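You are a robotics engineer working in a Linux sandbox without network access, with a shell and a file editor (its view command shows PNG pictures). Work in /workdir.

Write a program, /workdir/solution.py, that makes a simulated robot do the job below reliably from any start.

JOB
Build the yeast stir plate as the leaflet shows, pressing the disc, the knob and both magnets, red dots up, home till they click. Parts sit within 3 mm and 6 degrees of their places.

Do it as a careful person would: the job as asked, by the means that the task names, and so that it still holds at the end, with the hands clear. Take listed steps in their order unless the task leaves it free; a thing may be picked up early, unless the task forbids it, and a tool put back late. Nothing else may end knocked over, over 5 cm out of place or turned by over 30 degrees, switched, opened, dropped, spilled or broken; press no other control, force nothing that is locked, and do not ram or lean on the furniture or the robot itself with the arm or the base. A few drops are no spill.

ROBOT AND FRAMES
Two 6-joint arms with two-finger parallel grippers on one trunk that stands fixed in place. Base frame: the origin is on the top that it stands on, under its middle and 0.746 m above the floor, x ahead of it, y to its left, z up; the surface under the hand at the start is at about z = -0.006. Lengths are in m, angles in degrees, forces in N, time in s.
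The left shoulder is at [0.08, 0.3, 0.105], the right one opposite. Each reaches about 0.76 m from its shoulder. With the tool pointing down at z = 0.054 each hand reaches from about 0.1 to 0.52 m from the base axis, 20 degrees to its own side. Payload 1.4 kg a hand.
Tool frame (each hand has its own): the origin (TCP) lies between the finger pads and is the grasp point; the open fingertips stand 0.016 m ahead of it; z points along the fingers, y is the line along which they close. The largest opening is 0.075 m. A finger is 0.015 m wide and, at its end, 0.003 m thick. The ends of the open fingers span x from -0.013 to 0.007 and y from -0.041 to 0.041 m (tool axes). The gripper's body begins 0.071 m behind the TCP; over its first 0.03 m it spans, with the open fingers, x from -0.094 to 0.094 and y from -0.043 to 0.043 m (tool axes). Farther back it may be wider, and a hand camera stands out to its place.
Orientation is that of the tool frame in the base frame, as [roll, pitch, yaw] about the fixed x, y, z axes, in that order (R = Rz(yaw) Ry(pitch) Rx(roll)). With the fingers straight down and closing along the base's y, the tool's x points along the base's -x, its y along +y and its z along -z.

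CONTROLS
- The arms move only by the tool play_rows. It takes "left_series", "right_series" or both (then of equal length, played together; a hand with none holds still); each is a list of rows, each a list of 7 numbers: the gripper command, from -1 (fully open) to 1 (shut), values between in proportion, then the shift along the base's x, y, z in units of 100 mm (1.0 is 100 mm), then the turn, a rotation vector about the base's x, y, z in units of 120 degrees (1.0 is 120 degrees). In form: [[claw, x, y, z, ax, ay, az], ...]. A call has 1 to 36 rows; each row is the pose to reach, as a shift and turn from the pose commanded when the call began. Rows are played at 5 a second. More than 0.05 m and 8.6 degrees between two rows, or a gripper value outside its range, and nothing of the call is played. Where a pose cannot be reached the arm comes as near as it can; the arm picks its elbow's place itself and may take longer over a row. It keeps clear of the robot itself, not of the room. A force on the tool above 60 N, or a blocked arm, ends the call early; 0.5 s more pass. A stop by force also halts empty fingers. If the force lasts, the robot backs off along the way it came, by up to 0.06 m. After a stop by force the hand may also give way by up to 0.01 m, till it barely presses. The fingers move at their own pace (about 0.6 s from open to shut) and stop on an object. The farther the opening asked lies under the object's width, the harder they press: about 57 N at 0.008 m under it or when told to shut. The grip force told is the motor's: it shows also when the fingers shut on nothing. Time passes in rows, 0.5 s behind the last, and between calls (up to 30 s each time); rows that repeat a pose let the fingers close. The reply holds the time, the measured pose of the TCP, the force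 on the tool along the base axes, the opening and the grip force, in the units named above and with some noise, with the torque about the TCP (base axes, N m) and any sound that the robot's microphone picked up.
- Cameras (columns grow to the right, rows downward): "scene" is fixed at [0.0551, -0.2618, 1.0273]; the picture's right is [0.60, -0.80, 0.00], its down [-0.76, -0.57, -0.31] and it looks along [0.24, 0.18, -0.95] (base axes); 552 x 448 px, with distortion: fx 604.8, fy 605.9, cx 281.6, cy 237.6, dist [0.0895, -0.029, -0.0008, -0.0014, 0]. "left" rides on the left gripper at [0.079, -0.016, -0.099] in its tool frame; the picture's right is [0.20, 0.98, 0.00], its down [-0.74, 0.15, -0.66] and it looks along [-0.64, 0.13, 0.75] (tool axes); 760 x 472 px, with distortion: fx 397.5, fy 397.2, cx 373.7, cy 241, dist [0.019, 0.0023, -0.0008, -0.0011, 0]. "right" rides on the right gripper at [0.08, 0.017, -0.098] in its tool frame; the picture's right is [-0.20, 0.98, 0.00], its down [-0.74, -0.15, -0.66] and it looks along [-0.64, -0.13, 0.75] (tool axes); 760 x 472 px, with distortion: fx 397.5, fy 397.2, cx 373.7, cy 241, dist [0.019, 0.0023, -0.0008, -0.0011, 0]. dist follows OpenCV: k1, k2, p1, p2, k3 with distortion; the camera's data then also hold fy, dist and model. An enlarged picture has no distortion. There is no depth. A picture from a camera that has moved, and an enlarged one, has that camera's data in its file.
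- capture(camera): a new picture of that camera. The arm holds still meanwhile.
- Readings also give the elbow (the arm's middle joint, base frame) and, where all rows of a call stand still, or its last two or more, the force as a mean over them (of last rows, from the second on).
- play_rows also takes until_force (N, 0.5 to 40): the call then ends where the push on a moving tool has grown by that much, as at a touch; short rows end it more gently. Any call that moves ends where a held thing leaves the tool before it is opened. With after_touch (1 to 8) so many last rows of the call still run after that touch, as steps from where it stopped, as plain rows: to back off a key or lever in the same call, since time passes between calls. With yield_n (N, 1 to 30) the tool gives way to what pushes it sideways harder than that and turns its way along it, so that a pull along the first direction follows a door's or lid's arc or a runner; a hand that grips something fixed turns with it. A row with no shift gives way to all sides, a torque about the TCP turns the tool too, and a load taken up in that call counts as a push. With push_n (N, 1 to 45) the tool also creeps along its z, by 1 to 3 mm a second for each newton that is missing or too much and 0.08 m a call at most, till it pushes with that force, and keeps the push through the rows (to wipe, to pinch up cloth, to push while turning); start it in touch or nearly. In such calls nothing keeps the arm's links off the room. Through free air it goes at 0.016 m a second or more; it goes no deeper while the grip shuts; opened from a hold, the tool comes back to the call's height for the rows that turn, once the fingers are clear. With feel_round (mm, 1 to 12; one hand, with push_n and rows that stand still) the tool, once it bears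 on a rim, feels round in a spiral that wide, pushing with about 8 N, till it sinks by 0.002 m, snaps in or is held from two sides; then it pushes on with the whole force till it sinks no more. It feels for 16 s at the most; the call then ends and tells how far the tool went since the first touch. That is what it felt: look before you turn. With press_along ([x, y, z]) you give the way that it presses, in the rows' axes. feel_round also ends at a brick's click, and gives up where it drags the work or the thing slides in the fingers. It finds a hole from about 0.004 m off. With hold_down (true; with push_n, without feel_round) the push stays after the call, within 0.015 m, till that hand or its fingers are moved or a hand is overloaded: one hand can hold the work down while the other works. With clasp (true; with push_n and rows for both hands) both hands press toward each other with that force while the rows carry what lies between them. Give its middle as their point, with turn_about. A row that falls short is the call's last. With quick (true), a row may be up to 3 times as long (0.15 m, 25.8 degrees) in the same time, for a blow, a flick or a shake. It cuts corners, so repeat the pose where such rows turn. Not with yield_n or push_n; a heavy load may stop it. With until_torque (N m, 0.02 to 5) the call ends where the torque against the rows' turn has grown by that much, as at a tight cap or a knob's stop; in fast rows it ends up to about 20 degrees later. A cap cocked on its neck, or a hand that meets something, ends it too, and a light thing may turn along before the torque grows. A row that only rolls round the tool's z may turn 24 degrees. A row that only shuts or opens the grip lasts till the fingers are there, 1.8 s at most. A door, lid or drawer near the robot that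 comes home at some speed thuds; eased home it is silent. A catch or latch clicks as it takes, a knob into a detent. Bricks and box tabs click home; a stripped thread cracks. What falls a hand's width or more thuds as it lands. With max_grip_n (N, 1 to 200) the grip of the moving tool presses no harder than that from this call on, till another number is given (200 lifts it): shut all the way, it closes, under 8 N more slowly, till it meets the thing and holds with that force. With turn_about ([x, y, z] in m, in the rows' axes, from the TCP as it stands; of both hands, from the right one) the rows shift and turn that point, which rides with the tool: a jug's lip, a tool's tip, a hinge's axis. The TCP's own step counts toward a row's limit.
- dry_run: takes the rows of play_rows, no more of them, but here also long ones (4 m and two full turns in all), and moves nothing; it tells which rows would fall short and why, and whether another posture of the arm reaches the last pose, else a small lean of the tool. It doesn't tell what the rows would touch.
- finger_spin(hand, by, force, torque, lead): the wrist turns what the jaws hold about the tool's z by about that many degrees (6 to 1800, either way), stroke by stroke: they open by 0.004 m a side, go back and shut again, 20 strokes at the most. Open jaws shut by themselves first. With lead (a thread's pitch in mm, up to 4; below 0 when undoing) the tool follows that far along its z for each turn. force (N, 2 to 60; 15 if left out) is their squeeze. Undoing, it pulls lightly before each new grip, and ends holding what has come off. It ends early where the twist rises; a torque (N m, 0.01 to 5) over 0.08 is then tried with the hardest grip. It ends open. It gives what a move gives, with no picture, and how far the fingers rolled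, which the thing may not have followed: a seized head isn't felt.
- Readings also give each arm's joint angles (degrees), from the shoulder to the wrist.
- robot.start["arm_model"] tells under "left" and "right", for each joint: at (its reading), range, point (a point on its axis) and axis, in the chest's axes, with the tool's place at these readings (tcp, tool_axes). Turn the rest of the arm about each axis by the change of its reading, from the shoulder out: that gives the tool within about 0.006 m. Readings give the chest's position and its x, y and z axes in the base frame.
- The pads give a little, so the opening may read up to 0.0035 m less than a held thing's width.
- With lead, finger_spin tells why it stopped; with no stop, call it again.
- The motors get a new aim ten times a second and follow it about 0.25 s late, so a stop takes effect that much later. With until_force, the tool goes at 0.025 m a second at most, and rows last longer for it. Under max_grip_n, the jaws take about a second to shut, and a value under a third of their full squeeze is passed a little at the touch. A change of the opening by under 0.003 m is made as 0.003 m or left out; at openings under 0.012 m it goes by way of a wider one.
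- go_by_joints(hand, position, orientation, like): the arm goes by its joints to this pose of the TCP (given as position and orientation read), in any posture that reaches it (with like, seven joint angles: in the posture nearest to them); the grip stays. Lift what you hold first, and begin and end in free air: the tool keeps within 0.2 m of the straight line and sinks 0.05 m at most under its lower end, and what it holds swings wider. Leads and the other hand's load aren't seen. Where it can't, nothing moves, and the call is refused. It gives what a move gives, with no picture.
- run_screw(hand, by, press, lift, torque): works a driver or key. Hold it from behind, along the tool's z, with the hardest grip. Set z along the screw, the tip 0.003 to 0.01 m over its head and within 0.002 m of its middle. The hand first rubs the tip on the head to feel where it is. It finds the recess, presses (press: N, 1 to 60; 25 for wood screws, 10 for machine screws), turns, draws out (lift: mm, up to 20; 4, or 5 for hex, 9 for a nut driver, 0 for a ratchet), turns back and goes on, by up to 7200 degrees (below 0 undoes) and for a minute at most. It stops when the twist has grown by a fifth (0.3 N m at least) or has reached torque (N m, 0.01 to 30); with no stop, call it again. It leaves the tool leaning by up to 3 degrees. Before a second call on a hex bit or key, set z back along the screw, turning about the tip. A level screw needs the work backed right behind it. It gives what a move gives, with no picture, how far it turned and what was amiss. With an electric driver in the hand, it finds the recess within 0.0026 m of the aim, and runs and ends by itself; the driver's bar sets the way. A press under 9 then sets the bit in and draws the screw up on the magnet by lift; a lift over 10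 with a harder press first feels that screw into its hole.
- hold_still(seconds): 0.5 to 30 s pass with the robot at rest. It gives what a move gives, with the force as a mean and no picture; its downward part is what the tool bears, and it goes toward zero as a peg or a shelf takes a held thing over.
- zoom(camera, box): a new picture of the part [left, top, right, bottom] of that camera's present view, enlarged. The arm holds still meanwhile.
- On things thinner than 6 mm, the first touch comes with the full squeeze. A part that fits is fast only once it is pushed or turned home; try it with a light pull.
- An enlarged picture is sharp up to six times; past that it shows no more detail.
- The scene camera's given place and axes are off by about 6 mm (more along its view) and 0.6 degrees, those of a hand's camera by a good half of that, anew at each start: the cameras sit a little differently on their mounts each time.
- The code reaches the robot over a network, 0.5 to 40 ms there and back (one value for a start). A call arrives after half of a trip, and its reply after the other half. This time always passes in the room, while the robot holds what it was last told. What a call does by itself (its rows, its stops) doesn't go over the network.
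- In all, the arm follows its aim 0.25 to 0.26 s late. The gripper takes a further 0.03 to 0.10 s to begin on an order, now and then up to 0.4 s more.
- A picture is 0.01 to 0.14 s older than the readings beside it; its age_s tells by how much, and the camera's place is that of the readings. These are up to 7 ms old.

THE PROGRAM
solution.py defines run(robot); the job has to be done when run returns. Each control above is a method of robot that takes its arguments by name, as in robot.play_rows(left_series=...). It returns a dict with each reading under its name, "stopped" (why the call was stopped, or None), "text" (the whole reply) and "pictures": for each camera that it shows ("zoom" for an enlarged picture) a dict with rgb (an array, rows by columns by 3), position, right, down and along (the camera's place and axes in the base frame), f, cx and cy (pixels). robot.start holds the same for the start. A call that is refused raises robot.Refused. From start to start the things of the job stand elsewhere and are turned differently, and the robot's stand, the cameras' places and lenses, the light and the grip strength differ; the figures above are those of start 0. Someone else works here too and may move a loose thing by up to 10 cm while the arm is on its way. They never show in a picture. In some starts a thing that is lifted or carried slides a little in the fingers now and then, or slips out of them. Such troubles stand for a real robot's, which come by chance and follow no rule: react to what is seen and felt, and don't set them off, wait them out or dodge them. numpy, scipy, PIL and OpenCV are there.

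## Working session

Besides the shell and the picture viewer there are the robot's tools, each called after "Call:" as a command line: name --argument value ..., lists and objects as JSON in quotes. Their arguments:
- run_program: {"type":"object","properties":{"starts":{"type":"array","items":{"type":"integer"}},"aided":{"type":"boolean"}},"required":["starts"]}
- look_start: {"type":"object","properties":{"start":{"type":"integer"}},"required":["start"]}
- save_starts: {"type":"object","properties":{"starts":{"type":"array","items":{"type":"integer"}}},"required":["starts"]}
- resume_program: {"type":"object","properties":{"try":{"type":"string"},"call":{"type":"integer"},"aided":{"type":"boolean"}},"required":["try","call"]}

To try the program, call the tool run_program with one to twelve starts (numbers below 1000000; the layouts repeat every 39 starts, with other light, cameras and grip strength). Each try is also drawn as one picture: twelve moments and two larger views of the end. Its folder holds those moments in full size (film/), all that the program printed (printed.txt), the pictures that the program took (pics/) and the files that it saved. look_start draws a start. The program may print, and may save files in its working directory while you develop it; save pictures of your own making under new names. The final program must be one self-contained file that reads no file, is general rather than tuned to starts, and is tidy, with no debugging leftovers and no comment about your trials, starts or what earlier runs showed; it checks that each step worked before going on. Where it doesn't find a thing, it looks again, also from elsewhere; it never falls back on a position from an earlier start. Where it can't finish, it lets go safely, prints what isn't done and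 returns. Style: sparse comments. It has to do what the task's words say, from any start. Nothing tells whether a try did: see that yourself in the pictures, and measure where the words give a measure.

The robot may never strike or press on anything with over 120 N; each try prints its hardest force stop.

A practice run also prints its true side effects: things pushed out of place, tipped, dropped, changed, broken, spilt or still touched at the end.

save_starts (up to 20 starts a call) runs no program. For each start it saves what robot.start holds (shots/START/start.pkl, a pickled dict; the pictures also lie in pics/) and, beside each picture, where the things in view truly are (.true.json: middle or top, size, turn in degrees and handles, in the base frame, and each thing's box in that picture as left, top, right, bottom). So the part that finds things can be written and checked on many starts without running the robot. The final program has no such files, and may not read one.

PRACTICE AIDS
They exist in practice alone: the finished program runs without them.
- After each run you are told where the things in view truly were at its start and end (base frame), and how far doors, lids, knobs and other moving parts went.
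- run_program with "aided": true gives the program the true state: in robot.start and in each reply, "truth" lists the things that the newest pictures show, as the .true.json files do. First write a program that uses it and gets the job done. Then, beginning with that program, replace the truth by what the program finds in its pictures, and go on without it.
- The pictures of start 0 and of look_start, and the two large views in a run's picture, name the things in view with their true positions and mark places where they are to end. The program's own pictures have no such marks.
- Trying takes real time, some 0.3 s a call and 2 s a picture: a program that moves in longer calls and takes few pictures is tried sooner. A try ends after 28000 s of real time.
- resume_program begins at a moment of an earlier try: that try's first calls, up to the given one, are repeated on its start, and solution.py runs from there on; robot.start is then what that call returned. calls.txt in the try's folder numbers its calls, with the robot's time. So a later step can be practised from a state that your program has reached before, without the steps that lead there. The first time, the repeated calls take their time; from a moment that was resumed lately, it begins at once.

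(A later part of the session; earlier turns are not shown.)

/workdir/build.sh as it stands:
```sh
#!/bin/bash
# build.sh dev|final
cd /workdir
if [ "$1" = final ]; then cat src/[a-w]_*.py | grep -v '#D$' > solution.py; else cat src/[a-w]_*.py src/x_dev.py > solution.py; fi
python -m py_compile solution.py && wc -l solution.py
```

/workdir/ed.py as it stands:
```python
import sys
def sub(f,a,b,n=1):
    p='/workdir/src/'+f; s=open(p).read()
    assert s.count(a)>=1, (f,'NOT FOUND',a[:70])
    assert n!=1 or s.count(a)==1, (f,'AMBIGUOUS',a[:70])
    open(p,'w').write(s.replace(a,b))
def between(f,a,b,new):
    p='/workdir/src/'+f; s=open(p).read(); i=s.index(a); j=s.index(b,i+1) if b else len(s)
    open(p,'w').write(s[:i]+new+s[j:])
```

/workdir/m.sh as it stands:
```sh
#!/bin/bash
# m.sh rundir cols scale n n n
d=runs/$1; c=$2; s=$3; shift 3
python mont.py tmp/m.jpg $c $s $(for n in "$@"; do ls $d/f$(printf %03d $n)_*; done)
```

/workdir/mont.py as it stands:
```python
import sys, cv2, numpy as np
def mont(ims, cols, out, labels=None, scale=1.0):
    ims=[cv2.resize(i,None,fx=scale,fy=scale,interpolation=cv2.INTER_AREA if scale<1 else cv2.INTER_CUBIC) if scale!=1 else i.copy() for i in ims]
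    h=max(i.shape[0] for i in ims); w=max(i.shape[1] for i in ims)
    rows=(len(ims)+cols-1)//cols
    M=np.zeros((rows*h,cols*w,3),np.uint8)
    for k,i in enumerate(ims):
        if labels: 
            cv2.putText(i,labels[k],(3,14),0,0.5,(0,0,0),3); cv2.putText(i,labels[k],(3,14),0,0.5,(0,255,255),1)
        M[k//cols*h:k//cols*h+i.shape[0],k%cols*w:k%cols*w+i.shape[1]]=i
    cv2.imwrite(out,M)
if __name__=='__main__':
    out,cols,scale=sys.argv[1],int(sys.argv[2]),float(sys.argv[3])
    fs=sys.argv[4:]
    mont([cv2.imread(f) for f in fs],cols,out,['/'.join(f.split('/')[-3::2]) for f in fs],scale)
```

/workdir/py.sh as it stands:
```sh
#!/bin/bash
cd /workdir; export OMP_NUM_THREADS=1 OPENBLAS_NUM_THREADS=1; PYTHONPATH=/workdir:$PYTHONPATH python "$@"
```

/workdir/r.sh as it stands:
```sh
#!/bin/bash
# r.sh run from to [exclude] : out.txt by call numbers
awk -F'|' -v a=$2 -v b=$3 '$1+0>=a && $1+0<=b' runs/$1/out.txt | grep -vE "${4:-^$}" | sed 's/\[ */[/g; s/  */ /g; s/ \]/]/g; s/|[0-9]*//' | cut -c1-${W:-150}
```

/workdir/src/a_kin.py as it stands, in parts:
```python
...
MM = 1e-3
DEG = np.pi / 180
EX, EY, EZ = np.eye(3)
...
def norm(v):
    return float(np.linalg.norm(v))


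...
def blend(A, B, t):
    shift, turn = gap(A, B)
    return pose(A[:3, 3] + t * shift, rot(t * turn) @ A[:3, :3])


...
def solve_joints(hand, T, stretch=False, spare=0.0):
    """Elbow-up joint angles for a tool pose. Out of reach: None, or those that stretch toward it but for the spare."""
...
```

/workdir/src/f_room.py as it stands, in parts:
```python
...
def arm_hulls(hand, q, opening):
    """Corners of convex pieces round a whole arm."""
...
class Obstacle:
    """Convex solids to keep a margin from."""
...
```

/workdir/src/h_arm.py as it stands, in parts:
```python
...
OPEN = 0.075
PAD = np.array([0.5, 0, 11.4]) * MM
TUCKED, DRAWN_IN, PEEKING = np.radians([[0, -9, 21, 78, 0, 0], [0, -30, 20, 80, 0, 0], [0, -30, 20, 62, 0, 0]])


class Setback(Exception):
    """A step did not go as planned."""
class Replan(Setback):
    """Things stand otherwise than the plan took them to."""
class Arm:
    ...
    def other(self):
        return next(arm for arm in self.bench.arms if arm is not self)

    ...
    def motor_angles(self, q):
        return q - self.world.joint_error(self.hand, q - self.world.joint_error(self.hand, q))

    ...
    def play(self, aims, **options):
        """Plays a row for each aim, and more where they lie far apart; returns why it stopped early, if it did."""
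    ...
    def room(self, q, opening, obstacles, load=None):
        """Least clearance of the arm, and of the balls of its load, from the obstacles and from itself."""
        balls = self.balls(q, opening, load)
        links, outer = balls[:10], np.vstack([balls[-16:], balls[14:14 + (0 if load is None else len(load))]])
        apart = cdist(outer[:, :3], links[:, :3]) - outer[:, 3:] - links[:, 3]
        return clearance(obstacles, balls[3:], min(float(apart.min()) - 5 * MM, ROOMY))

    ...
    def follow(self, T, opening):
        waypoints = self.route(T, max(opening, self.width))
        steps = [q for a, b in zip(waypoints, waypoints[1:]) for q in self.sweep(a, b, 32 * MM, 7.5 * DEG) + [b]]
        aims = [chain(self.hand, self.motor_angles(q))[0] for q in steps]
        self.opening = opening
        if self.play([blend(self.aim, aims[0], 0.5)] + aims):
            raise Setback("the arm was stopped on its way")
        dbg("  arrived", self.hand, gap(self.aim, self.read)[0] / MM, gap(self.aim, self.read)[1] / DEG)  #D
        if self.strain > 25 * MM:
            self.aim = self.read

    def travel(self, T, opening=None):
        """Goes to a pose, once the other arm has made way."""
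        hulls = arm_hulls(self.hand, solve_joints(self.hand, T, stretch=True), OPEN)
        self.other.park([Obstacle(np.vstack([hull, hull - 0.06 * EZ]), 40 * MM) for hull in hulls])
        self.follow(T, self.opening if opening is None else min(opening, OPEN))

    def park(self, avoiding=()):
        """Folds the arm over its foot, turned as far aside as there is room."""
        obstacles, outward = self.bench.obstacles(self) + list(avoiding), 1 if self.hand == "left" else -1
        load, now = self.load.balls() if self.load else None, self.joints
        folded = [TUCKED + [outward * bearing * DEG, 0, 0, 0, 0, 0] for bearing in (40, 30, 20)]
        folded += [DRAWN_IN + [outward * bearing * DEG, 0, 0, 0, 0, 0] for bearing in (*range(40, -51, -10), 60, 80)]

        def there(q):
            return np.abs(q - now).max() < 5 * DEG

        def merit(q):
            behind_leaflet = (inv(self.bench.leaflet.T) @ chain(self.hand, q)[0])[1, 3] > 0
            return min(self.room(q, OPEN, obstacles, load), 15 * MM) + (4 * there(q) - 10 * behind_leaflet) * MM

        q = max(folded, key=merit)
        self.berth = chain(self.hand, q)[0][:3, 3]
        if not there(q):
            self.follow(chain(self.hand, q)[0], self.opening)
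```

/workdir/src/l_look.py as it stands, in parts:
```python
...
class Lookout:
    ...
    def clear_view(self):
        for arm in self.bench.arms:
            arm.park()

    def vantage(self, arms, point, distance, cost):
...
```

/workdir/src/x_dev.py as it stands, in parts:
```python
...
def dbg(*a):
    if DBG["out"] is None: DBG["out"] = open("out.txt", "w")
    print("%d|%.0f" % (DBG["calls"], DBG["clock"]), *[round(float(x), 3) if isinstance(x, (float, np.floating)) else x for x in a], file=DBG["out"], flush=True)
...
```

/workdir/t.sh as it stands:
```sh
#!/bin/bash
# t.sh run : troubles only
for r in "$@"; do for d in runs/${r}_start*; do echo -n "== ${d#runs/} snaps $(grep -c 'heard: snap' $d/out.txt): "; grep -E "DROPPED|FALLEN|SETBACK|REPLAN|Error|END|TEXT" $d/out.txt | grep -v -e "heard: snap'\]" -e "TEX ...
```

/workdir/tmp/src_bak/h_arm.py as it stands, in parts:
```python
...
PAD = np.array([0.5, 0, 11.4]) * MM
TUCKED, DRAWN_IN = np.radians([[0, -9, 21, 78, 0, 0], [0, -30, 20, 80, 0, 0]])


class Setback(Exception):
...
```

View /workdir/runs/051_start217/film.png

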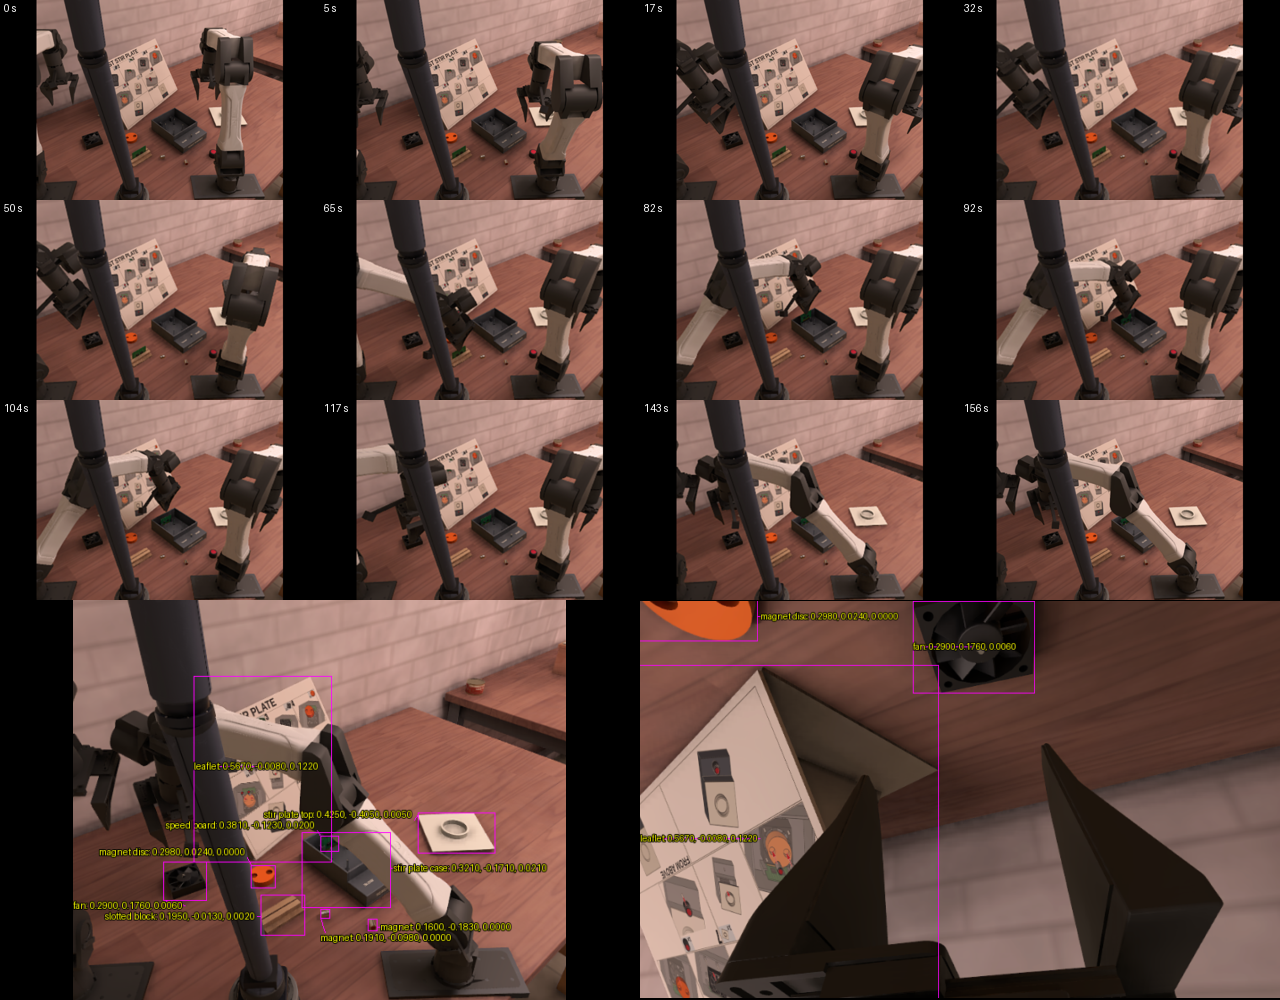

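```bash
cd /workdir && cat > tmp/e1.py <<'E'
from ed import *
sub('h_arm.py','''TUCKED, DRAWN_IN, PEEKING = np.radians([[0, -9, 21, 78, 0, 0], [0, -30, 20, 80, 0, 0], [0, -30, 20, 62, 0, 0]])
''','''TUCKED, DRAWN_IN = np.radians([[0, -9, 21, 78, 0, 0], [0, -30, 20, 80, 0, 0]])
PEEKING, RAISED = np.radians([[0, -30, 20, 62, 0, 0], [0, -25, -35, 80, 0, 0]])
''')
sub('h_arm.py','''        if self.play([blend(self.aim, aims[0], 0.5)] + aims):
            raise Setback("the arm was stopped on its way")
''','''        try:
            stopped = self.play([blend(self.aim, aims[0], 0.5)] + aims)
        except Setback:
            reached = np.linalg.norm(np.array(steps) - self.joints, axis=1).argmin()
            self.play(aims[:reached][::-1])
            raise
        if stopped:
            raise Setback("the arm was stopped on its way")
''')
sub('h_arm.py','''        hulls = arm_hulls(self.hand, solve_joints(self.hand, T, stretch=True), OPEN)
        self.other.park([Obstacle(np.vstack([hull, hull - 0.06 * EZ]), 40 * MM) for hull in hulls])
''','''        q, other = solve_joints(self.hand, T, stretch=True), self.other
        needed = [Obstacle(np.vstack([hull, hull - 0.06 * EZ]), 40 * MM) for hull in arm_hulls(self.hand, q, OPEN)]
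        other.park(needed)
        dbg("  between", other.room(other.joints, other.width, needed) / MM + 40, other.joints / DEG)  #D
        if other.room(other.joints, other.width, needed) < -40 * MM:
            self.barred.append(self.motor_angles(q))
            raise Replan("the other arm cannot make way")
''')
sub('h_arm.py','''        folded = [TUCKED + [outward * bearing * DEG, 0, 0, 0, 0, 0] for bearing in (40, 30, 20)]
        folded += [DRAWN_IN + [outward * bearing * DEG, 0, 0, 0, 0, 0] for bearing in (*range(40, -51, -10), 60, 80)]
''','''        folds = (TUCKED, (40, 30, 20)), (DRAWN_IN, (*range(40, -71, -10), 60, 80)), (RAISED, range(40, -81, -20))
        folded = [fold + [outward * bearing * DEG, 0, 0, 0, 0, 0] for fold, bearings in folds for bearing in bearings]
''')
sub('l_look.py','''        for arm in self.bench.arms:
            arm.park()
''','''        for arm in sorted(self.bench.arms, key=lambda arm: -arm.stretch):
            arm.park()
''')
E
./py.sh tmp/e1.py; ./build.sh dev; cat src/g_leaflet.py | sed -n 1,45p
```

```text
2864 solution.py


# ------------------------------------------------------------- the leaflet

LEAFLET_PRINT = np.array([[int(c) for c in row] for row in """
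    87778777888789999999 88888798988999899998 89898899989989898888 98449987999635785256 96359865697535765356
    98589666696666865567 79997799988999699999 96568997899788899999 75445886788646789999 65445875887656689989
    87778888887766888888 89997778888887668888 89985668888887668888 89963488888887458888 88887688877777557777
    """.split()], float)
LEAFLET_RUN, LEAFLET_RISE, LEAFLET_DEPTH = 0.39, 0.61, 0.458
LEAFLET_LIKELY, LEAFLET_SURE = 0.55, 0.72


def open_mask(view, hulls):
    """Pixels that none of the hulls, each given by its corners, covers."""
    mask = np.ones(view.rgb.shape[:2], np.uint8)
    for corners in hulls:
        ahead = corners[(corners - view.T[:3, 3]) @ view.T[:3, 2] > 0.01]
        if len(ahead) > 2:
            cv2.fillConvexPoly(mask, cv2.convexHull(view.project(ahead).astype(np.int32)), 0)
    return mask


class Fixture:
    """Something that stays put. It keeps its place in a picture as that picture's camera gets better known."""

    def __init__(self, world, view, T):
        self.world, self.camera, self.seen = world, (view.source, view.given), inv(view.T) @ T

    @property
    def T(self):
        T = self.world.camera(*self.camera) @ self.seen
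        return flat_pose(*T[:2, 3], 0, yaw_of(T))


class Leaflet(Fixture):
    def __init__(self, world, view, x, y, yaw, width):
        super().__init__(world, view, flat_pose(x, y, 0, yaw))
        self.width = width

    def corners(self):
        profile = ((0, -0.05), (0, 0.02), (LEAFLET_RUN, LEAFLET_RISE + 0.02), (LEAFLET_DEPTH, LEAFLET_RISE),
                   (LEAFLET_DEPTH, -0.05))
        return apply(self.T, self.width * np.array([(a, *p) for a in (-0.5, 0.5) for p in profile]))
```

```bash
cd /workdir && cat > tmp/e1.py <<'E'
from ed import *
sub('h_arm.py','[0, -25, -35, 80, 0, 0]','[0, -25, -25, 75, 0, 0]')
sub('h_arm.py','''            return min(self.room(q, OPEN, obstacles, load), 15 * MM) + (4 * there(q) - 10 * behind_leaflet) * MM
''','''            liking = 4 * there(q) - 10 * behind_leaflet - 5 * (q[2] == RAISED[2])
            return min(self.room(q, OPEN, obstacles, load), 15 * MM) + liking * MM
''')
E
./py.sh tmp/e1.py; ./build.sh dev
```

```text
2865 solution.py
```

Call:
run_program --starts '[217,178,256,22,212,214,215,216,218,219,221,243]'

```text
start 217: the program ran to its end; ended at 921 s after 727 calls; force stops 0; side effects: none; picture: runs/052_start217/film.png
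truly, at the start (base frame, m): stir plate case middle [0.321, -0.171, 0.021], turned -52.0 degrees; speed board middle [0.194, -0.013, 0.02], turned -52.0 degrees; fan middle [0.29, 0.176, 0.006], turned -154.0 degrees; stir plate top middle [0.425, -0.405, 0.005], turned -178.0 degrees; magnet disc middle [0.298, 0.024, 0.0], turned 106.0 degrees; magnet middle [0.16, -0.183, 0.0], turned -85.0 degrees; magnet middle [0.191, -0.098, 0.0], turned 15.0 degrees; speed knob middle [0.194, -0.288, 0.004], turned -179.0 degrees; leaflet middle [0.567, -0.008, 0.122], turned -37.0 degrees; slotted block middle [0.194, -0.013, 0.002], turned -52.0 degrees
truly, at the end (base frame, m): stir plate case middle [0.322, -0.172, 0.021], turned -52.0 degrees; speed board middle [0.382, -0.124, 0.02], turned -52.0 degrees; fan middle [0.343, -0.157, 0.017], turned -142.0 degrees; stir plate top middle [0.343, -0.156, 0.052], turned -142.0 degrees; magnet middle [0.352, -0.169, 0.039], turned 15.0 degrees; magnet middle [0.333, -0.144, 0.039], turned -37.0 degrees; speed knob middle [0.266, -0.216, 0.037], turned 126.0 degrees; slotted block middle [0.195, -0.013, 0.002], turned -52.0 degrees
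The stir plate is built.

start 178: the program ran to its end; ended at 1192 s after 1095 calls; force stops 0; side effects: none; picture: runs/052_start178/film.png
truly, at the start (base frame, m): stir plate case middle [0.321, -0.171, 0.021], turned -52.0 degrees; speed board middle [0.194, -0.013, 0.02], turned -52.0 degrees; fan middle [0.29, 0.176, 0.006], turned -154.0 degrees; stir plate top middle [0.425, -0.405, 0.005], turned -178.0 degrees; magnet disc middle [0.298, 0.024, 0.0], turned 106.0 degrees; magnet middle [0.16, -0.183, 0.0], turned -85.0 degrees; magnet middle [0.191, -0.098, 0.0], turned 15.0 degrees; leaflet middle [0.567, -0.008, 0.122], turned -37.0 degrees; slotted block middle [0.194, -0.013, 0.002], turned -52.0 degrees
truly, at the end (base frame, m): stir plate case middle [0.322, -0.171, 0.021], turned -52.0 degrees; stir plate top middle [0.343, -0.154, 0.052], turned -141.0 degrees; speed knob middle [0.266, -0.215, 0.037], turned 129.0 degrees; slotted block middle [0.195, -0.013, 0.002], turned -52.0 degrees
The stir plate is built.

start 256: the program ran to its end; ended at 157 s after 129 calls; force stops 0; side effects: none; picture: runs/052_start256/film.png
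truly, at the start (base frame, m): stir plate case middle [0.321, -0.171, 0.021], turned -52.0 degrees; speed board middle [0.194, -0.013, 0.02], turned -52.0 degrees; fan middle [0.29, 0.176, 0.006], turned -154.0 degrees; stir plate top middle [0.425, -0.405, 0.005], turned -178.0 degrees; magnet disc middle [0.298, 0.024, 0.0], turned 106.0 degrees; magnet middle [0.16, -0.183, 0.0], turned -85.0 degrees; magnet middle [0.191, -0.098, 0.0], turned 15.0 degrees; leaflet middle [0.567, -0.008, 0.122], turned -37.0 degrees; slotted block middle [0.194, -0.013, 0.002], turned -52.0 degrees
truly, at the end (base frame, m): stir plate case middle [0.321, -0.171, 0.021], turned -52.0 degrees; speed board middle [0.381, -0.123, 0.02], turned -51.0 degrees; fan middle [0.221, 0.145, 0.006], turned -118.0 degrees; stir plate top middle [0.425, -0.405, 0.005], turned -178.0 degrees; magnet disc middle [0.298, 0.024, 0.0], turned 106.0 degrees; magnet middle [0.16, -0.183, 0.0], turned -85.0 degrees; speed knob middle [0.194, -0.288, 0.004], turned -179.0 degrees; slotted block middle [0.194, -0.013, 0.002], turned -52.0 degrees; leaflet middle [0.567, -0.008, 0.122], turned -37.0 degrees
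Not done: fan, disc, magnet, magnet, top, knob still to be put in (no free way for the arm).

start 22: the program ran to its end; ended at 666 s after 612 calls; force stops 0; side effects: none; picture: runs/052_start22/film.png
truly, at the start (base frame, m): stir plate case middle [0.321, -0.171, 0.021], turned -52.0 degrees; speed board middle [0.194, -0.013, 0.02], turned -52.0 degrees; fan middle [0.29, 0.176, 0.006], turned -154.0 degrees; stir plate top middle [0.425, -0.405, 0.005], turned -178.0 degrees; magnet disc middle [0.298, 0.024, 0.0], turned 106.0 degrees; magnet middle [0.16, -0.183, 0.0], turned -85.0 degrees; magnet middle [0.191, -0.098, 0.0], turned 15.0 degrees; speed knob middle [0.194, -0.288, 0.004], turned -179.0 degrees; leaflet middle [0.567, -0.008, 0.122], turned -37.0 degrees; slotted block middle [0.194, -0.013, 0.002], turned -52.0 degrees
truly, at the end (base frame, m): stir plate case middle [0.322, -0.171, 0.021], turned -52.0 degrees; speed board middle [0.381, -0.123, 0.02], turned -51.0 degrees; fan middle [0.343, -0.155, 0.017], turned -142.0 degrees; stir plate top middle [0.342, -0.155, 0.052], turned -141.0 degrees; magnet disc middle [0.343, -0.155, 0.03], turned 129.0 degrees; speed knob middle [0.266, -0.215, 0.037], turned 141.0 degrees; slotted block middle [0.194, -0.013, 0.002], turned -52.0 degrees
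The stir plate is built.

start 212: the program ran to its end; ended at 680 s after 635 calls; force stops 0; side effects: none; picture: runs/052_start212/film.png
truly, at the start (base frame, m): stir plate case middle [0.33, -0.138, 0.023], turned 126.0 degrees; speed board middle [0.402, 0.06, 0.021], turned -73.0 degrees; fan middle [0.124, -0.006, 0.008], turned -9.0 degrees; stir plate top middle [0.355, -0.346, 0.007], turned -178.0 degrees; magnet disc middle [0.359, 0.155, 0.002], turned 6.0 degrees; magnet middle [0.09, 0.165, 0.002], turned -56.0 degrees; magnet middle [0.349, 0.231, 0.002], turned -110.0 degrees; speed knob middle [0.534, -0.289, 0.006], turned 105.0 degrees; slotted block middle [0.402, 0.06, 0.004], turned -73.0 degrees; leaflet middle [0.598, -0.013, 0.126], turned -79.0 degrees; dried wort tub middle [0.594, 0.618, 0.076], turned -82.0 degrees
truly, at the end (base frame, m): stir plate case middle [0.33, -0.138, 0.023], turned 126.0 degrees; speed board middle [0.268, -0.184, 0.022], turned -54.0 degrees; fan middle [0.308, -0.154, 0.019], turned -144.0 degrees; stir plate top middle [0.309, -0.153, 0.054], turned -54.0 degrees; magnet disc middle [0.308, -0.154, 0.032], turned -54.0 degrees; magnet middle [0.299, -0.142, 0.041], turned -175.0 degrees; speed knob middle [0.388, -0.096, 0.039], turned -89.0 degrees; slotted block middle [0.402, 0.06, 0.004], turned -73.0 degrees
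The stir plate is built.

start 214: the program ran to its end; ended at 594 s after 547 calls; force stops 0; side effects: none; picture: runs/052_start214/film.png
truly, at the start (base frame, m): stir plate case middle [0.285, -0.205, 0.019], turned -74.0 degrees; speed board middle [0.285, -0.035, 0.018], turned -39.0 degrees; fan middle [0.181, -0.066, 0.006], turned -175.0 degrees; stir plate top middle [0.378, -0.397, 0.005], turned -178.0 degrees; magnet disc middle [0.131, 0.106, 0.001], turned 84.0 degrees; magnet middle [0.391, 0.009, 0.001], turned 156.0 degrees; magnet middle [0.291, 0.22, 0.001], turned 10.0 degrees; speed knob middle [0.464, -0.272, 0.004], turned -94.0 degrees; leaflet middle [0.586, -0.087, 0.127], turned -70.0 degrees; slotted block middle [0.285, -0.035, 0.003], turned -39.0 degrees; dried wort tub middle [0.552, 0.667, 0.071], turned -80.0 degrees
truly, at the end (base frame, m): stir plate case middle [0.285, -0.206, 0.019], turned -74.0 degrees; speed board middle [0.352, -0.188, 0.018], turned 106.0 degrees; fan middle [0.308, -0.199, 0.016], turned 106.0 degrees; stir plate top middle [0.308, -0.199, 0.047], turned 106.0 degrees; magnet middle [0.304, -0.186, 0.035], turned 121.0 degrees; speed knob middle [0.223, -0.223, 0.033], turned 115.0 degrees; slotted block middle [0.285, -0.035, 0.003], turned -40.0 degrees
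The stir plate is built.

start 215: the program ran to its end; ended at 554 s after 541 calls; force stops 0; side effects: none; picture: runs/052_start215/film.png
truly, at the start (base frame, m): stir plate case middle [0.235, -0.156, 0.022], turned -82.0 degrees; speed board middle [0.285, 0.028, 0.021], turned -52.0 degrees; fan middle [0.132, 0.113, 0.009], turned -145.0 degrees; stir plate top middle [0.358, -0.415, 0.008], turned -153.0 degrees; magnet disc middle [0.289, 0.125, 0.004], turned -92.0 degrees; magnet middle [0.273, -0.284, 0.004], turned -37.0 degrees; magnet middle [0.237, 0.115, 0.004], turned 81.0 degrees; speed knob middle [0.442, -0.146, 0.007], turned -130.0 degrees; leaflet middle [0.612, -0.073, 0.136], turned -84.0 degrees; slotted block middle [0.285, 0.028, 0.006], turned -52.0 degrees; dried wort tub middle [0.573, 0.573, 0.072], turned -80.0 degrees
truly, at the end (base frame, m): stir plate case middle [0.205, -0.117, 0.022], turned -102.0 degrees; speed board middle [0.273, -0.131, 0.021], turned 79.0 degrees; fan middle [0.228, -0.121, 0.019], turned 169.0 degrees; stir plate top middle [0.229, -0.121, 0.05], turned -102.0 degrees; magnet disc middle [0.228, -0.121, 0.031], turned 79.0 degrees; magnet middle [0.231, -0.107, 0.038], turned 164.0 degrees; speed knob middle [0.142, -0.104, 0.037], turned 131.0 degrees; dried wort tub middle [0.573, 0.573, 0.072], turned -80.0 degrees; slotted block middle [0.284, 0.027, 0.006], turned -53.0 degrees
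The stir plate is built.

start 216: the program ran to its end; ended at 666 s after 581 calls; force stops 0; side effects: none; picture: runs/052_start216/film.png
truly, at the start (base frame, m): stir plate case middle [0.309, -0.168, 0.022], turned -49.0 degrees; speed board middle [0.301, 0.062, 0.021], turned -36.0 degrees; fan middle [0.113, -0.01, 0.008], turned 108.0 degrees; stir plate top middle [0.464, -0.34, 0.007], turned 83.0 degrees; magnet disc middle [0.192, 0.122, 0.003], turned 110.0 degrees; magnet middle [0.328, 0.149, 0.003], turned -167.0 degrees; magnet middle [0.397, -0.03, 0.003], turned 178.0 degrees; speed knob middle [0.657, -0.357, 0.006], turned 143.0 degrees; slotted block middle [0.301, 0.062, 0.005], turned -36.0 degrees; leaflet middle [0.61, -0.054, 0.137], turned -66.0 degrees
truly, at the end (base frame, m): stir plate case middle [0.309, -0.168, 0.022], turned -49.0 degrees; speed board middle [0.363, -0.122, 0.021], turned 131.0 degrees; fan middle [0.327, -0.152, 0.018], turned 130.0 degrees; stir plate top middle [0.328, -0.152, 0.05], turned 131.0 degrees; speed knob middle [0.259, -0.211, 0.036], turned 23.0 degrees; slotted block middle [0.3, 0.062, 0.005], turned -36.0 degrees
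The stir plate is built.

start 218: the program ran to its end; ended at 682 s after 641 calls; force stops 0; side effects: none; picture: runs/052_start218/film.png
truly, at the start (base frame, m): stir plate case middle [0.33, -0.169, 0.025], turned -96.0 degrees; speed board middle [0.396, 0.017, 0.024], turned -82.0 degrees; fan middle [0.462, 0.218, 0.011], turned 37.0 degrees; stir plate top middle [0.377, -0.525, 0.009], turned 96.0 degrees; magnet disc middle [0.318, 0.062, 0.005], turned -113.0 degrees; magnet middle [0.376, 0.198, 0.005], turned 115.0 degrees; magnet middle [0.394, 0.119, 0.005], turned -20.0 degrees; speed knob middle [0.245, -0.308, 0.009], turned -15.0 degrees; leaflet middle [0.584, -0.216, 0.127], turned -116.0 degrees; slotted block middle [0.396, 0.017, 0.007], turned -82.0 degrees; dried wort tub middle [0.817, 0.418, 0.07], turned -104.0 degrees
truly, at the end (base frame, m): stir plate case middle [0.33, -0.169, 0.025], turned -96.0 degrees; stir plate top middle [0.355, -0.173, 0.055], turned -96.0 degrees; speed knob middle [0.261, -0.162, 0.04], turned -122.0 degrees; leaflet middle [0.584, -0.216, 0.127], turned -116.0 degrees
The stir plate is built.

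start 219: the program ran to its end; ended at 564 s after 515 calls; force stops 0; side effects: none; picture: runs/052_start219/film.png
truly, at the start (base frame, m): stir plate case middle [0.168, -0.068, 0.018], turned 165.0 degrees; speed board middle [0.316, 0.123, 0.017], turned -109.0 degrees; fan middle [0.282, 0.288, 0.004], turned -43.0 degrees; stir plate top middle [0.305, -0.358, 0.002], turned -12.0 degrees; magnet disc middle [0.128, 0.104, -0.002], turned -42.0 degrees; magnet middle [0.446, 0.148, -0.002], turned -33.0 degrees; magnet middle [0.354, -0.163, -0.002], turned 105.0 degrees; speed knob middle [0.27, -0.166, 0.001], turned -76.0 degrees; slotted block middle [0.316, 0.123, 0.0], turned -109.0 degrees; leaflet middle [0.591, -0.059, 0.135], turned -103.0 degrees
truly, at the end (base frame, m): stir plate case middle [0.168, -0.069, 0.018], turned 165.0 degrees; stir plate top middle [0.162, -0.094, 0.048], turned 75.0 degrees; magnet middle [0.177, -0.098, 0.035], turned 175.0 degrees; speed knob middle [0.186, -0.002, 0.033], turned 57.0 degrees; slotted block middle [0.316, 0.123, 0.0], turned -109.0 degrees
The stir plate is built.

start 221: the program ran to its end; ended at 490 s after 449 calls; force stops 0; side effects: none; picture: runs/052_start221/film.png
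truly, at the start (base frame, m): stir plate case middle [0.199, -0.053, 0.014], turned -74.0 degrees; speed board middle [0.287, 0.134, 0.013], turned -101.0 degrees; fan middle [0.084, 0.144, 0.001], turned -144.0 degrees; stir plate top middle [0.283, -0.249, 0.0], turned -179.0 degrees; magnet disc middle [0.28, 0.283, -0.004], turned -24.0 degrees; magnet middle [0.436, 0.06, -0.004], turned -139.0 degrees; magnet middle [0.35, 0.05, -0.004], turned 178.0 degrees; speed knob middle [0.314, -0.35, -0.001], turned -107.0 degrees; slotted block middle [0.287, 0.134, -0.002], turned -101.0 degrees; leaflet middle [0.609, -0.187, 0.124], turned -95.0 degrees; dried wort tub middle [0.759, 0.546, 0.064], turned -99.0 degrees
truly, at the end (base frame, m): stir plate case middle [0.199, -0.053, 0.014], turned -74.0 degrees; speed board middle [0.264, -0.035, 0.013], turned 106.0 degrees; stir plate top middle [0.222, -0.046, 0.041], turned -164.0 degrees; magnet disc middle [0.222, -0.047, 0.022], turned -74.0 degrees; magnet middle [0.218, -0.034, 0.03], turned 105.0 degrees; magnet middle [0.226, -0.06, 0.03], turned 109.0 degrees; speed knob middle [0.138, -0.07, 0.028], turned 179.0 degrees; slotted block middle [0.286, 0.135, -0.002], turned -101.0 degrees
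The stir plate is built.

start 243: the program ran to its end; ended at 744 s after 652 calls; force stops 0; side effects: none; picture: runs/052_start243/film.png
truly, at the start (base frame, m): stir plate case middle [0.442, -0.117, 0.02], turned -59.0 degrees; speed board middle [0.267, -0.164, 0.019], turned -58.0 degrees; fan middle [0.293, 0.008, 0.007], turned -44.0 degrees; stir plate top middle [0.454, -0.377, 0.006], turned -25.0 degrees; magnet disc middle [0.202, 0.05, 0.002], turned 147.0 degrees; magnet middle [0.166, -0.028, 0.002], turned 178.0 degrees; magnet middle [0.324, 0.1, 0.002], turned 76.0 degrees; speed knob middle [0.593, -0.252, 0.005], turned -26.0 degrees; slotted block middle [0.267, -0.164, 0.004], turned -58.0 degrees; leaflet middle [0.549, 0.096, 0.131], turned -36.0 degrees
truly, at the end (base frame, m): stir plate case middle [0.402, -0.128, 0.02], turned -79.0 degrees; speed board middle [0.467, -0.115, 0.019], turned 101.0 degrees; fan middle [0.425, -0.124, 0.017], turned -79.0 degrees; stir plate top middle [0.425, -0.123, 0.046], turned -169.0 degrees; magnet disc middle [0.425, -0.124, 0.028], turned -79.0 degrees; magnet middle [0.428, -0.137, 0.035], turned -154.0 degrees; speed knob middle [0.341, -0.14, 0.033], turned -128.0 degrees; slotted block middle [0.267, -0.164, 0.004], turned -59.0 degrees; leaflet middle [0.55, 0.096, 0.131], turned -36.0 degrees
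The stir plate is built.
```

```bash
cd /workdir && ./t.sh 052 | cut -c1-600; grep between runs/052*/out.txt | awk '{ if ($3 < 45) print }' | cut -c1-130 | head -60
```

```text
== 052_start178 snaps 4: 312 SB fan does not go in;489 SB fan does not go in;636 SB hand does not get to its place;802 TEXT ["right OOR: row 2 (row 2: arm would meet robot's body; short by 0.007 m and 0.0 ;802 SB arm cannot go that way;1035 FALLEN knob 0.507 187.617 37.714 17.02;1042 FALLEN knob 0.741 293.088 0.243 0.266;1095 END cpu 101.295;
== 052_start212 snaps 4: 210 TEXT ["left OOR: row 8 (row 8: arm would meet robot's body; short by 0.015 m and 0.0 d;211 SB arm cannot go that way;227 TEXT ["left OOR: row 4 (row 4: arm would meet robot's body; short by 0.003 m and 0.0 d;229 TEXT ["left OOR: row 1 (row 1: arm would meet robot's body; short by 0.006 m and 0.0 d;229 SB arm cannot go that way;245 RP magnet ?;250 RP no red dot is to be seen;635 END cpu 71.049;
== 052_start214 snaps 4: 422 TEXT ['stopped in row 3 (right hand): held thing left tool; commanded pose is now meas;422 SB top has slipped;430 FALLEN top 0.587 543.685 0.348 -1.052;547 END cpu 65.955;
== 052_start215 snaps 4: 352 RP magnet has moved;541 END cpu 52.199;
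== 052_start216 snaps 4: 581 END cpu 51.185;
== 052_start217 snaps 4: 152 TEXT ['stopped in row 4 (right hand): held thing left tool; commanded pose is now meas;156 SB hand does not get to its place;165 FALLEN fan 0.37 293.103 48.58 65.735;210 FALLEN fan 0.511 305.213 29.524 -3.017;216 FALLEN fan 0.428 280.506 60.347 45.583;216 SB (suppressed) fan is not to be found;232 FALLEN fan 0.625 497.693 12.281 30.422;505 RP magnet ?;727 END cpu 202.057;
== 052_start218 snaps 4: 641 END cpu 61.407;
== 052_start219 snaps 4: 515 END cpu 51.958;
== 052_start22 snaps 4: 346 TEXT ["right OOR: row 2 (row 2: arm would meet robot's body; short by 0.006 m and 0.0 ;346 SB arm cannot go that way;612 END cpu 60.281;
== 052_start221 snaps 4: 449 END cpu 49.029;
== 052_start243 snaps 4: 395 RP magnet ?;409 RP magnet ?;416 FALLEN case 0.549 1889.989 0.439 -0.448;652 END cpu 244.943;
== 052_start256 snaps 0: 109 SB fan ?;111 SB (suppressed) no free way for arm;111 SB no free way for arm;113 SB (suppressed) no free way for arm;113 SB no free way for arm;115 SB (suppressed) no free way for arm;115 SB no free way for arm;117 SB (suppressed) no free way for arm;117 SB no free way for arm;119 SB (suppressed) no free way for arm;119 SB no free way for arm;121 SB (suppressed) no free way for arm;121 SB no free way for arm;123 SB (suppressed) no free way for arm;123 SB no free way for arm;125 SB (suppressed) no free way for arm;125 SB no free way for arm;127 SB (suppressed) no fre
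```

```bash
cd /workdir && W=200 ./r.sh 052_start256 90 113 'low|press|feel|fit f|magnet f|held' | head -30; grep leaflet runs/052_start256/out.txt; grep between runs/052*/out.txt | awk '{ if ($3+0 < 60) print }' | cut -c1-130 | head -20; echo; W=150 ./r.sh 052_start178 100 340 'low \[|press|feel|magnet f' | head -70
```

```text
100 released 6.0 0.294 [-7.46 -0.45 -14.14]
104 SEATED board [-0.04 -0.1 -0.53] [-0.32 0.37 0.28] False
104 FIT fan right 2.933 24.0
105 arrived left [0.01 1.56 1.43] [-0.47 -0.13 0.17]
105 between 70.0 [-59.65 -25.37 -24.87 74.76 0.21 -0.03]
106 arrived right [-1.59 1.44 2.41] [0.04 0.38 0.2]
109 register right
109 state s=1.066 z=-7.8 case@328,-166 top@436,-399 fan?@290,181 block@197,-10 board@387,-117 disc@301,29 knob@201,-286 magnet@195,-95 magnet@166,-181
109 SETBACK the fan is not where it was
111 SETBACK no free way for the arm
113 SETBACK no free way for the arm
0|0 leaflet scene [ 0.51 -0.08 -0.67  0.4 ] 0.934
3|5 leaflet scene [ 0.51 -0.08 -0.66  0.4 ] 0.937
15|12 leaflet scene [ 0.52 -0.09 -0.67  0.4 ] 0.936
16|12 leaflet scene [ 0.51 -0.09 -0.66  0.4 ] 0.936
runs/052_start217/out.txt:539|733   between 52.185 [-50.38 -29.72  19.78  80.32   0.11  -0.23]

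100 arrived left [0.87 0.59 1.29] [-0.2 -0.05 0.08]
100 between 70.0 [-59.36 -24.93 -25.3 75.02 0.53 0.17]
101 arrived right [-0.87 3.28 0.5] [-0.04 0.28 -0.1]
102 fit f044 fan 0.97 n259 0.847
102 pick fan [-1.12 0.59 0.12] [-0. 0. 0.14]
105 fit f045 fan 0.97 n265 0.869
105 pick fan [-2.13 0.99 -0.49] [-0. 0. 0.36]
121 width 63.2 63.766 [0.24 -0.04 1.]
122 held f046 fan 0.97 n238 [0.33 -0.05 0.19] [0.03 0.16 -0.09]
124 between 70.0 [-59.22 -24.91 -25.26 74.94 0.53 0.15]
125 arrived right [-2.37 -0.65 0.43] [-0.43 0.43 -0.18]
126 held f047 fan 0.27 n66 [-0.1 0.1 -1.79] [-0.23 3.9 1.06]
127 fit f048 case 0.83 n158 1.0
143 held f049 fan 0.28 n67 [0.16 0.28 -0.73] [0.11 1.65 2.07]
143 fit f050 case 0.76 n131 [-0.6 0.57 0.18]
143 line [-0.61 0.86 -26.92] [-0.1 0.15 -0.1]
148 held f051 fan 0.34 n83 [-0.02 0.01 -1.49] [0.68 3.25 1.75]
148 fit f052 case 0.75 n131 [-0.18 0.63 0.17]
148 line [-0.03 1. -27.02] [-0.03 0.09 0.03]
151 held f053 fan 0.31 n75 [-0.17 0.21 -0.24] [-0.06 1.05 0.64]
151 fit f054 case 0.76 n137 [0.03 -0. 0.08]
151 line [0.05 -0.22 -27.44] [0.02 0.12 0.13]
166 lowered [0.18 0.5 11.21] [-1.4 -0.9 4.5]
210 held f055 fan 0.24 n59 [-0.03 0.02 -0.2] [-0.05 0.08 0.21]
210 fit f056 case 0.75 n136 [0.08 0.07 -0.25]
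210 line [0.13 0.08 -28.36] [0.18 0.14 0.04]
226 lowered [0.77 0.31 10.96] [-1.1 -0.7 7.1]
258 held f057 fan 0.26 n64 [-0.03 -0.05 -0.13] [-0.02 0.42 0.3]
258 fit f058 case 0.75 n135 [0.22 -0.21 -0.03]
258 line [0.75 -0.06 -27.54] [0.06 -0.47 -0.12]
266 held f059 fan 0.25 n60 [-0.01 -0.01 -0.07] [-0.03 -0.11 0.39]
266 fit f060 case 0.76 n135 [0.17 -0.3 0.03]
266 line [0.62 -0.48 -27.32] [0.03 -0.12 -0.14]
268 held f061 fan 0.28 n68 [-0.17 -0.03 -0.14] [-0.41 0.35 0.36]
268 fit f062 case 0.75 n135 [0.16 -0.43 0.06]
268 line [0.45 -0.5 -27.36] [0.06 -0.11 -0.1]
283 lowered [1.32 -0.03 11.29] [-1.1 1.4 5.2]
312 SETBACK the fan does not go in
315 arrived left [-0.87 -2.36 4.25] [-0.08 -0.09 -0.26]
316 arrived right [-1.09 2.07 -0.27] [0.44 0.13 0.06]
325 register scene
325 fit f063 case 0.81 n566 1.0
325 fit f064 block 0.83 n174 0.0
325 fit f065 disc 0.91 n164 1.0
325 state s=1.064 z=-8.3 case@330,-164 top:- fan:- block@198,-9 board@389,-115 disc@301,30 knob@207,-287 magnet@197,-94 magnet@168,-179
325 FIT fan right 1.586 24.122
325 between 70.0 [-50.67 -29.49 18.83 80.64 -0.07 -0.36]
326 arrived right [-1.71 0.32 1.76] [-0.3 0.39 -0.03]
327 held f068 fan 0.20 n49 [-0. 0. 0.02] [-0.03 0.57 0.21]
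328 fit f069 case 0.82 n156 1.0
```

View /workdir/runs/052_start256/film.png

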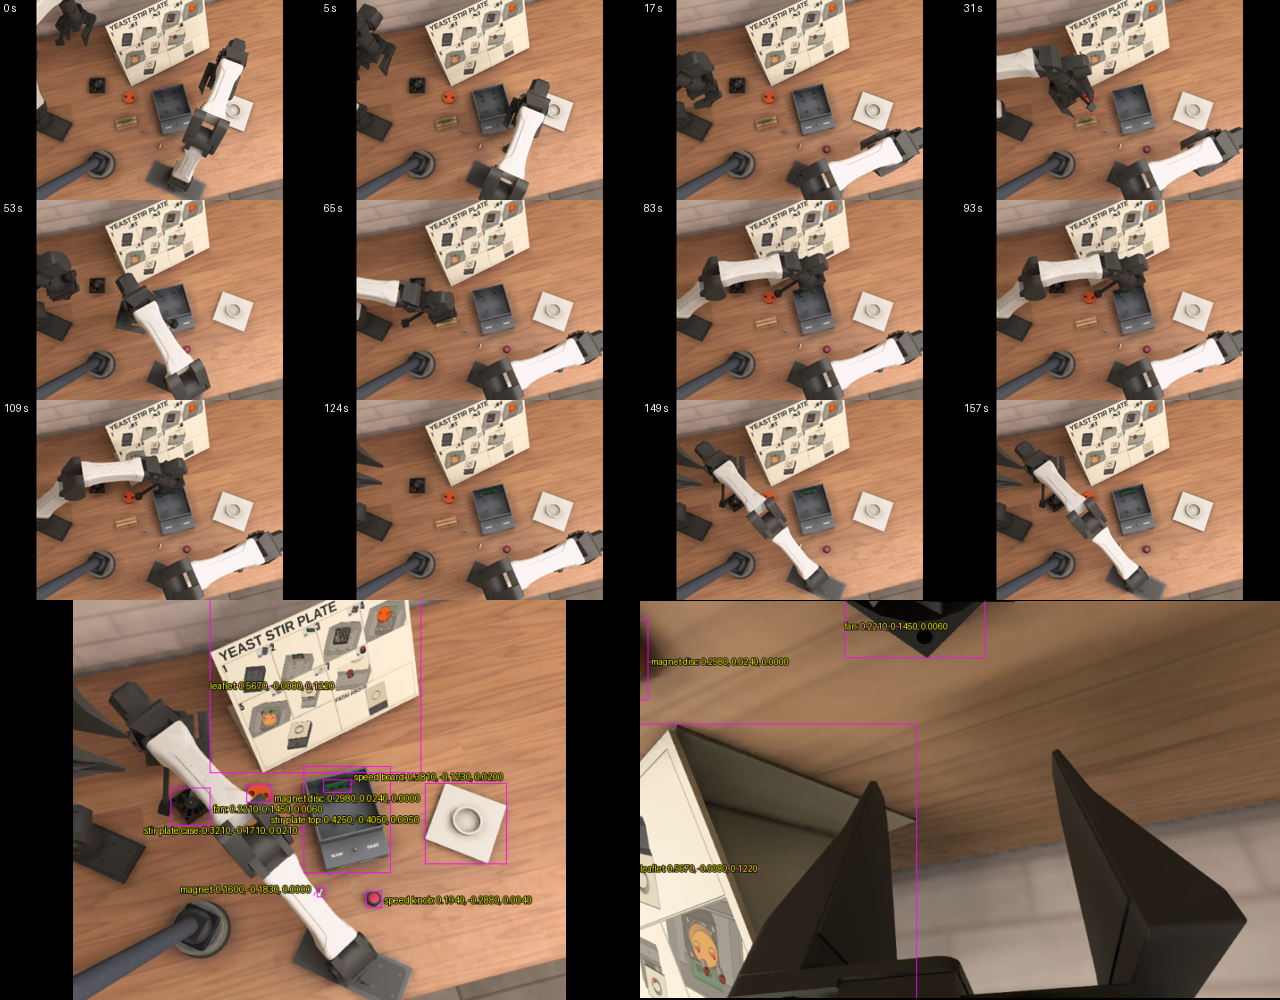

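```bash
cd /workdir && ./m.sh 052_start178 3 1 46 47 49 55 61 68; W=150 ./r.sh 052_start178 486 690 'low \[|press|feel|magnet f|between|arrived|fit f' | head -50; W=150 ./r.sh 052_start217 140 260 'low \[|press|feel|magnet f|between|arrived|fit f' | head -70
```

```text
489 SETBACK the fan does not go in
501 register scene
501 state s=1.064 z=-8.6 case@331,-164 top:- fan:- block@199,-8 board@389,-115 disc@301,31 knob@207,-287 magnet@197,-94 magnet@168,-179
501 transfer fan 1 25 0.139
501 CARRY fan right 0.266 [0.29 -0.4 -0.01]
503 held f081 fan 0.17 n42 [-0. 0.01 -0.1] [-0.02 0.16 0.16]
512 lowered [4.78 -3.64 11.96] [-1.4 2.1 15.7]
515 released 11.234 -0.1 [-5.51 0.08 -11.81]
517 FIT fan right 1.059 -0.0
519 pick fan [-1.05 -0.47 0.42] [0. 0. 0.17]
522 pick fan [-1.27 -1.1 0.27] [0. 0. -0.01]
536 width 63.2 63.857 [0. 0.11 -0.59]
537 held f085 fan 0.96 n230 [0.5 -0.09 0.27] [0.29 0.37 -0.04]
541 held f086 fan 0.93 n222 [0.24 0.13 0.23] [0.03 0.15 0.05]
558 held f088 fan 0.92 n220 [0.14 -0.43 -0.07] [-0.01 -0.17 0.02]
558 line [0.29 0.83 -25.89] [0.12 0.03 -0.17]
561 held f090 fan 0.92 n219 [-0.04 0.15 -0.37] [-0.01 0.04 -0.05]
561 line [-0.25 0.22 -27.51] [-0.22 -0.04 0.07]
582 lowered [0.02 -0.4 0.05] [1.1 1.4 4.]
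587 released 11.143 -0.1 [0.15 -0.34 -13.28]
591 SEATED fan [-0.16 -0.35 0.26] [-0.39 0.1 -0.11] False
591 FIT disc left 1.909 24.0
594 pick disc [-1.66 0.59 -0.43] [-0. 0. 0.04]
597 pick disc [-2.47 -0.75 0.28] [-0. 0. -0.13]
609 width 50.2 51.085 [-1.17 1.73 -1.4]
610 held f096 disc 0.99 n158 [-0.5 -0.2 -1.42] [-0.07 -0.02 -0.]
614 held f097 disc 0.98 n156 [0.07 -0.19 0.24] [-0.01 0.07 0.03]
622 held f099 disc 0.98 n156 [-0.01 0.54 -0.17] [0.03 -0.07 0.03]
622 line [-0.93 0.96 -8.41] [0.38 0. 0.07]
636 unsettled [0.25 1.92 -3.54] [0.41 0.19 0.09] [-0.78 1.51 -4.09] [-2.2 3. -1.7]
636 SETBACK the hand does not get to its place
648 register scene
648 state s=1.064 z=-7.2 case@330,-164 top:- fan@351,-147 block@198,-9 board@389,-115 disc:- knob@206,-286 magnet@197,-94 magnet@168,-179
648 FIT disc left 2.009 24.032
650 held f105 disc 0.99 n158 [-0.07 -0.47 0.1] [-0.02 0.07 -0.]
659 held f107 disc 0.97 n155 [-0.03 0.1 0.08] [-0.01 -0.13 -0.02]
659 line [0.74 1.36 -7.71] [0.02 0.13 -0.31]
670 held f109 disc 0.97 n154 [-0.13 0.35 0.12] [-0.06 0.01 0.06]
670 line [0.32 0.4 -7.97] [0.08 -0.13 0.14]
679 TEXT ['heard: snap']
680 lowered [0.53 0.62 -0.88] [1. -1.9 3.3]
683 released 18.0 0.115 [-7.3 -0.13 -15.28]
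687 SEATED disc [-0.01 0.39 -0.01] [0.47 0.17 -0.38] True
690 transfer magnet 46 25 1.028
690 CARRY magnet right 0.907 [0.16 -0.09 -0.]
145 width 63.2 63.889 [-0.09 0.25 0.89]
146 held f079 fan 0.96 n234 [-0.34 0.13 0.32] [-0.02 0.23 -0.02]
150 held f080 fan 0.93 n226 [1.17 0.27 -2.23] [-0.05 -2.76 -0.08]
152 TEXT ['stopped in row 4 (right hand): the held thing left the tool; the commanded pose is now the measured one']
156 unsettled [-1.88 -1.45 -6.11] [-0.27 0.71 -0.25] [4.02 2.48 12.27] [1.8 -0.3 6.7]
156 SETBACK the hand does not get to its place
165 FALLEN fan 0.37 293.103 48.58 65.735
175 register scene
175 state s=1.065 z=-9.0 case@331,-165 top@440,-393 fan:- block@199,-9 board@390,-116 disc@301,30 knob@206,-285 magnet@198,-94 magnet@169,-180
177 register left
177 state s=1.065 z=-8.9 case@331,-165 top@440,-393 fan:- block@199,-9 board@390,-116 disc@301,30 knob?@206,-285 magnet@198,-94 magnet@169,-180
179 register left
179 state s=1.065 z=-8.9 case@331,-165 top@440,-393 fan:- block@199,-9 board@390,-116 disc@301,30 knob?@206,-285 magnet@198,-94 magnet@169,-180
181 register left
181 state s=1.065 z=-8.5 case@331,-165 top@439,-393 fan:- block@199,-9 board@389,-116 disc@300,31 knob?@206,-285 magnet@197,-94 magnet@169,-180
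184 register right
184 state s=1.065 z=-8.6 case@331,-165 top@439,-393 fan:- block@199,-9 board@389,-116 disc@300,31 knob?@206,-285 magnet@197,-94 magnet@169,-180
186 register right
186 state s=1.065 z=-8.6 case@331,-165 top@439,-393 fan:- block@199,-9 board@389,-116 disc@300,31 knob?@206,-285 magnet@197,-94 magnet@169,-180
188 register right
188 state s=1.064 z=-8.4 case@330,-165 top@439,-392 fan:- block@199,-9 board@389,-115 disc@300,31 knob?@206,-285 magnet@197,-94 magnet@169,-180
190 register right
190 state s=1.064 z=-8.6 case@331,-164 top@440,-392 fan:- block@199,-9 board@390,-115 disc@301,31 knob?@207,-285 magnet@198,-94 magnet@170,-180
192 register right
192 state s=1.064 z=-8.7 case@331,-164 top@440,-393 fan:- block@199,-8 board@390,-115 disc@301,31 knob?@207,-285 magnet@198,-94 magnet@170,-180
194 register right
194 state s=1.064 z=-8.7 case@331,-164 top@440,-393 fan:- block@199,-8 board@390,-115 disc@301,31 knob?@207,-285 magnet@198,-94 magnet@170,-180
197 register left
197 state s=1.064 z=-8.7 case@331,-164 top@440,-393 fan:- block@199,-8 board@390,-115 disc@301,31 knob?@207,-285 magnet@198,-94 magnet@170,-180
199 register left
199 state s=1.064 z=-8.7 case@331,-164 top@440,-393 fan:- block@199,-8 board@390,-115 disc@301,31 knob?@207,-285 magnet@198,-94 magnet@170,-180
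201 register left
201 state s=1.064 z=-8.0 case@331,-164 top@440,-392 fan:- block@199,-9 board@390,-115 disc@301,31 knob?@207,-285 magnet@198,-94 magnet@170,-180
203 register left
203 state s=1.065 z=-8.2 case@331,-164 top@440,-393 fan:- block@199,-9 board@390,-115 disc@301,31 knob?@207,-285 magnet@198,-94 magnet@170,-180
210 FALLEN fan 0.511 305.213 29.524 -3.017
216 FALLEN fan 0.428 280.506 60.347 45.583
226 register scene
226 state s=1.065 z=-8.2 case@331,-164 top@440,-393 fan:- block@199,-9 board@390,-115 disc@301,31 knob@207,-285 magnet@198,-94 magnet@170,-180
232 FALLEN fan 0.625 497.693 12.281 30.422
232 righting 558 [(np.float64(1.1), np.float64(1.0)), (np.float64(1.1), np.float64(1.0)), (np.float64(1.3), np.float64(1.0)), (np.float64(1.7), np.flo
232 transfer fan 1 25 0.159
232 CARRY fan right 1.497 [0.49 -0.23 -0.01]
234 pick fan [-0.06 1.09 -0.12] [0. 0. 0.03]
237 pick fan [0.51 -0.11 -0.25] [-0. 0. -0.2]
251 width 63.2 63.879 [0.28 0.29 0.67]
252 held f158 fan 0.92 n221 [0.55 0.49 -0.19] [-0.19 -0.27 0.71]
256 held f159 fan 0.93 n224 [-0. -0.18 -0.1] [0.06 0.07 0.1]
```

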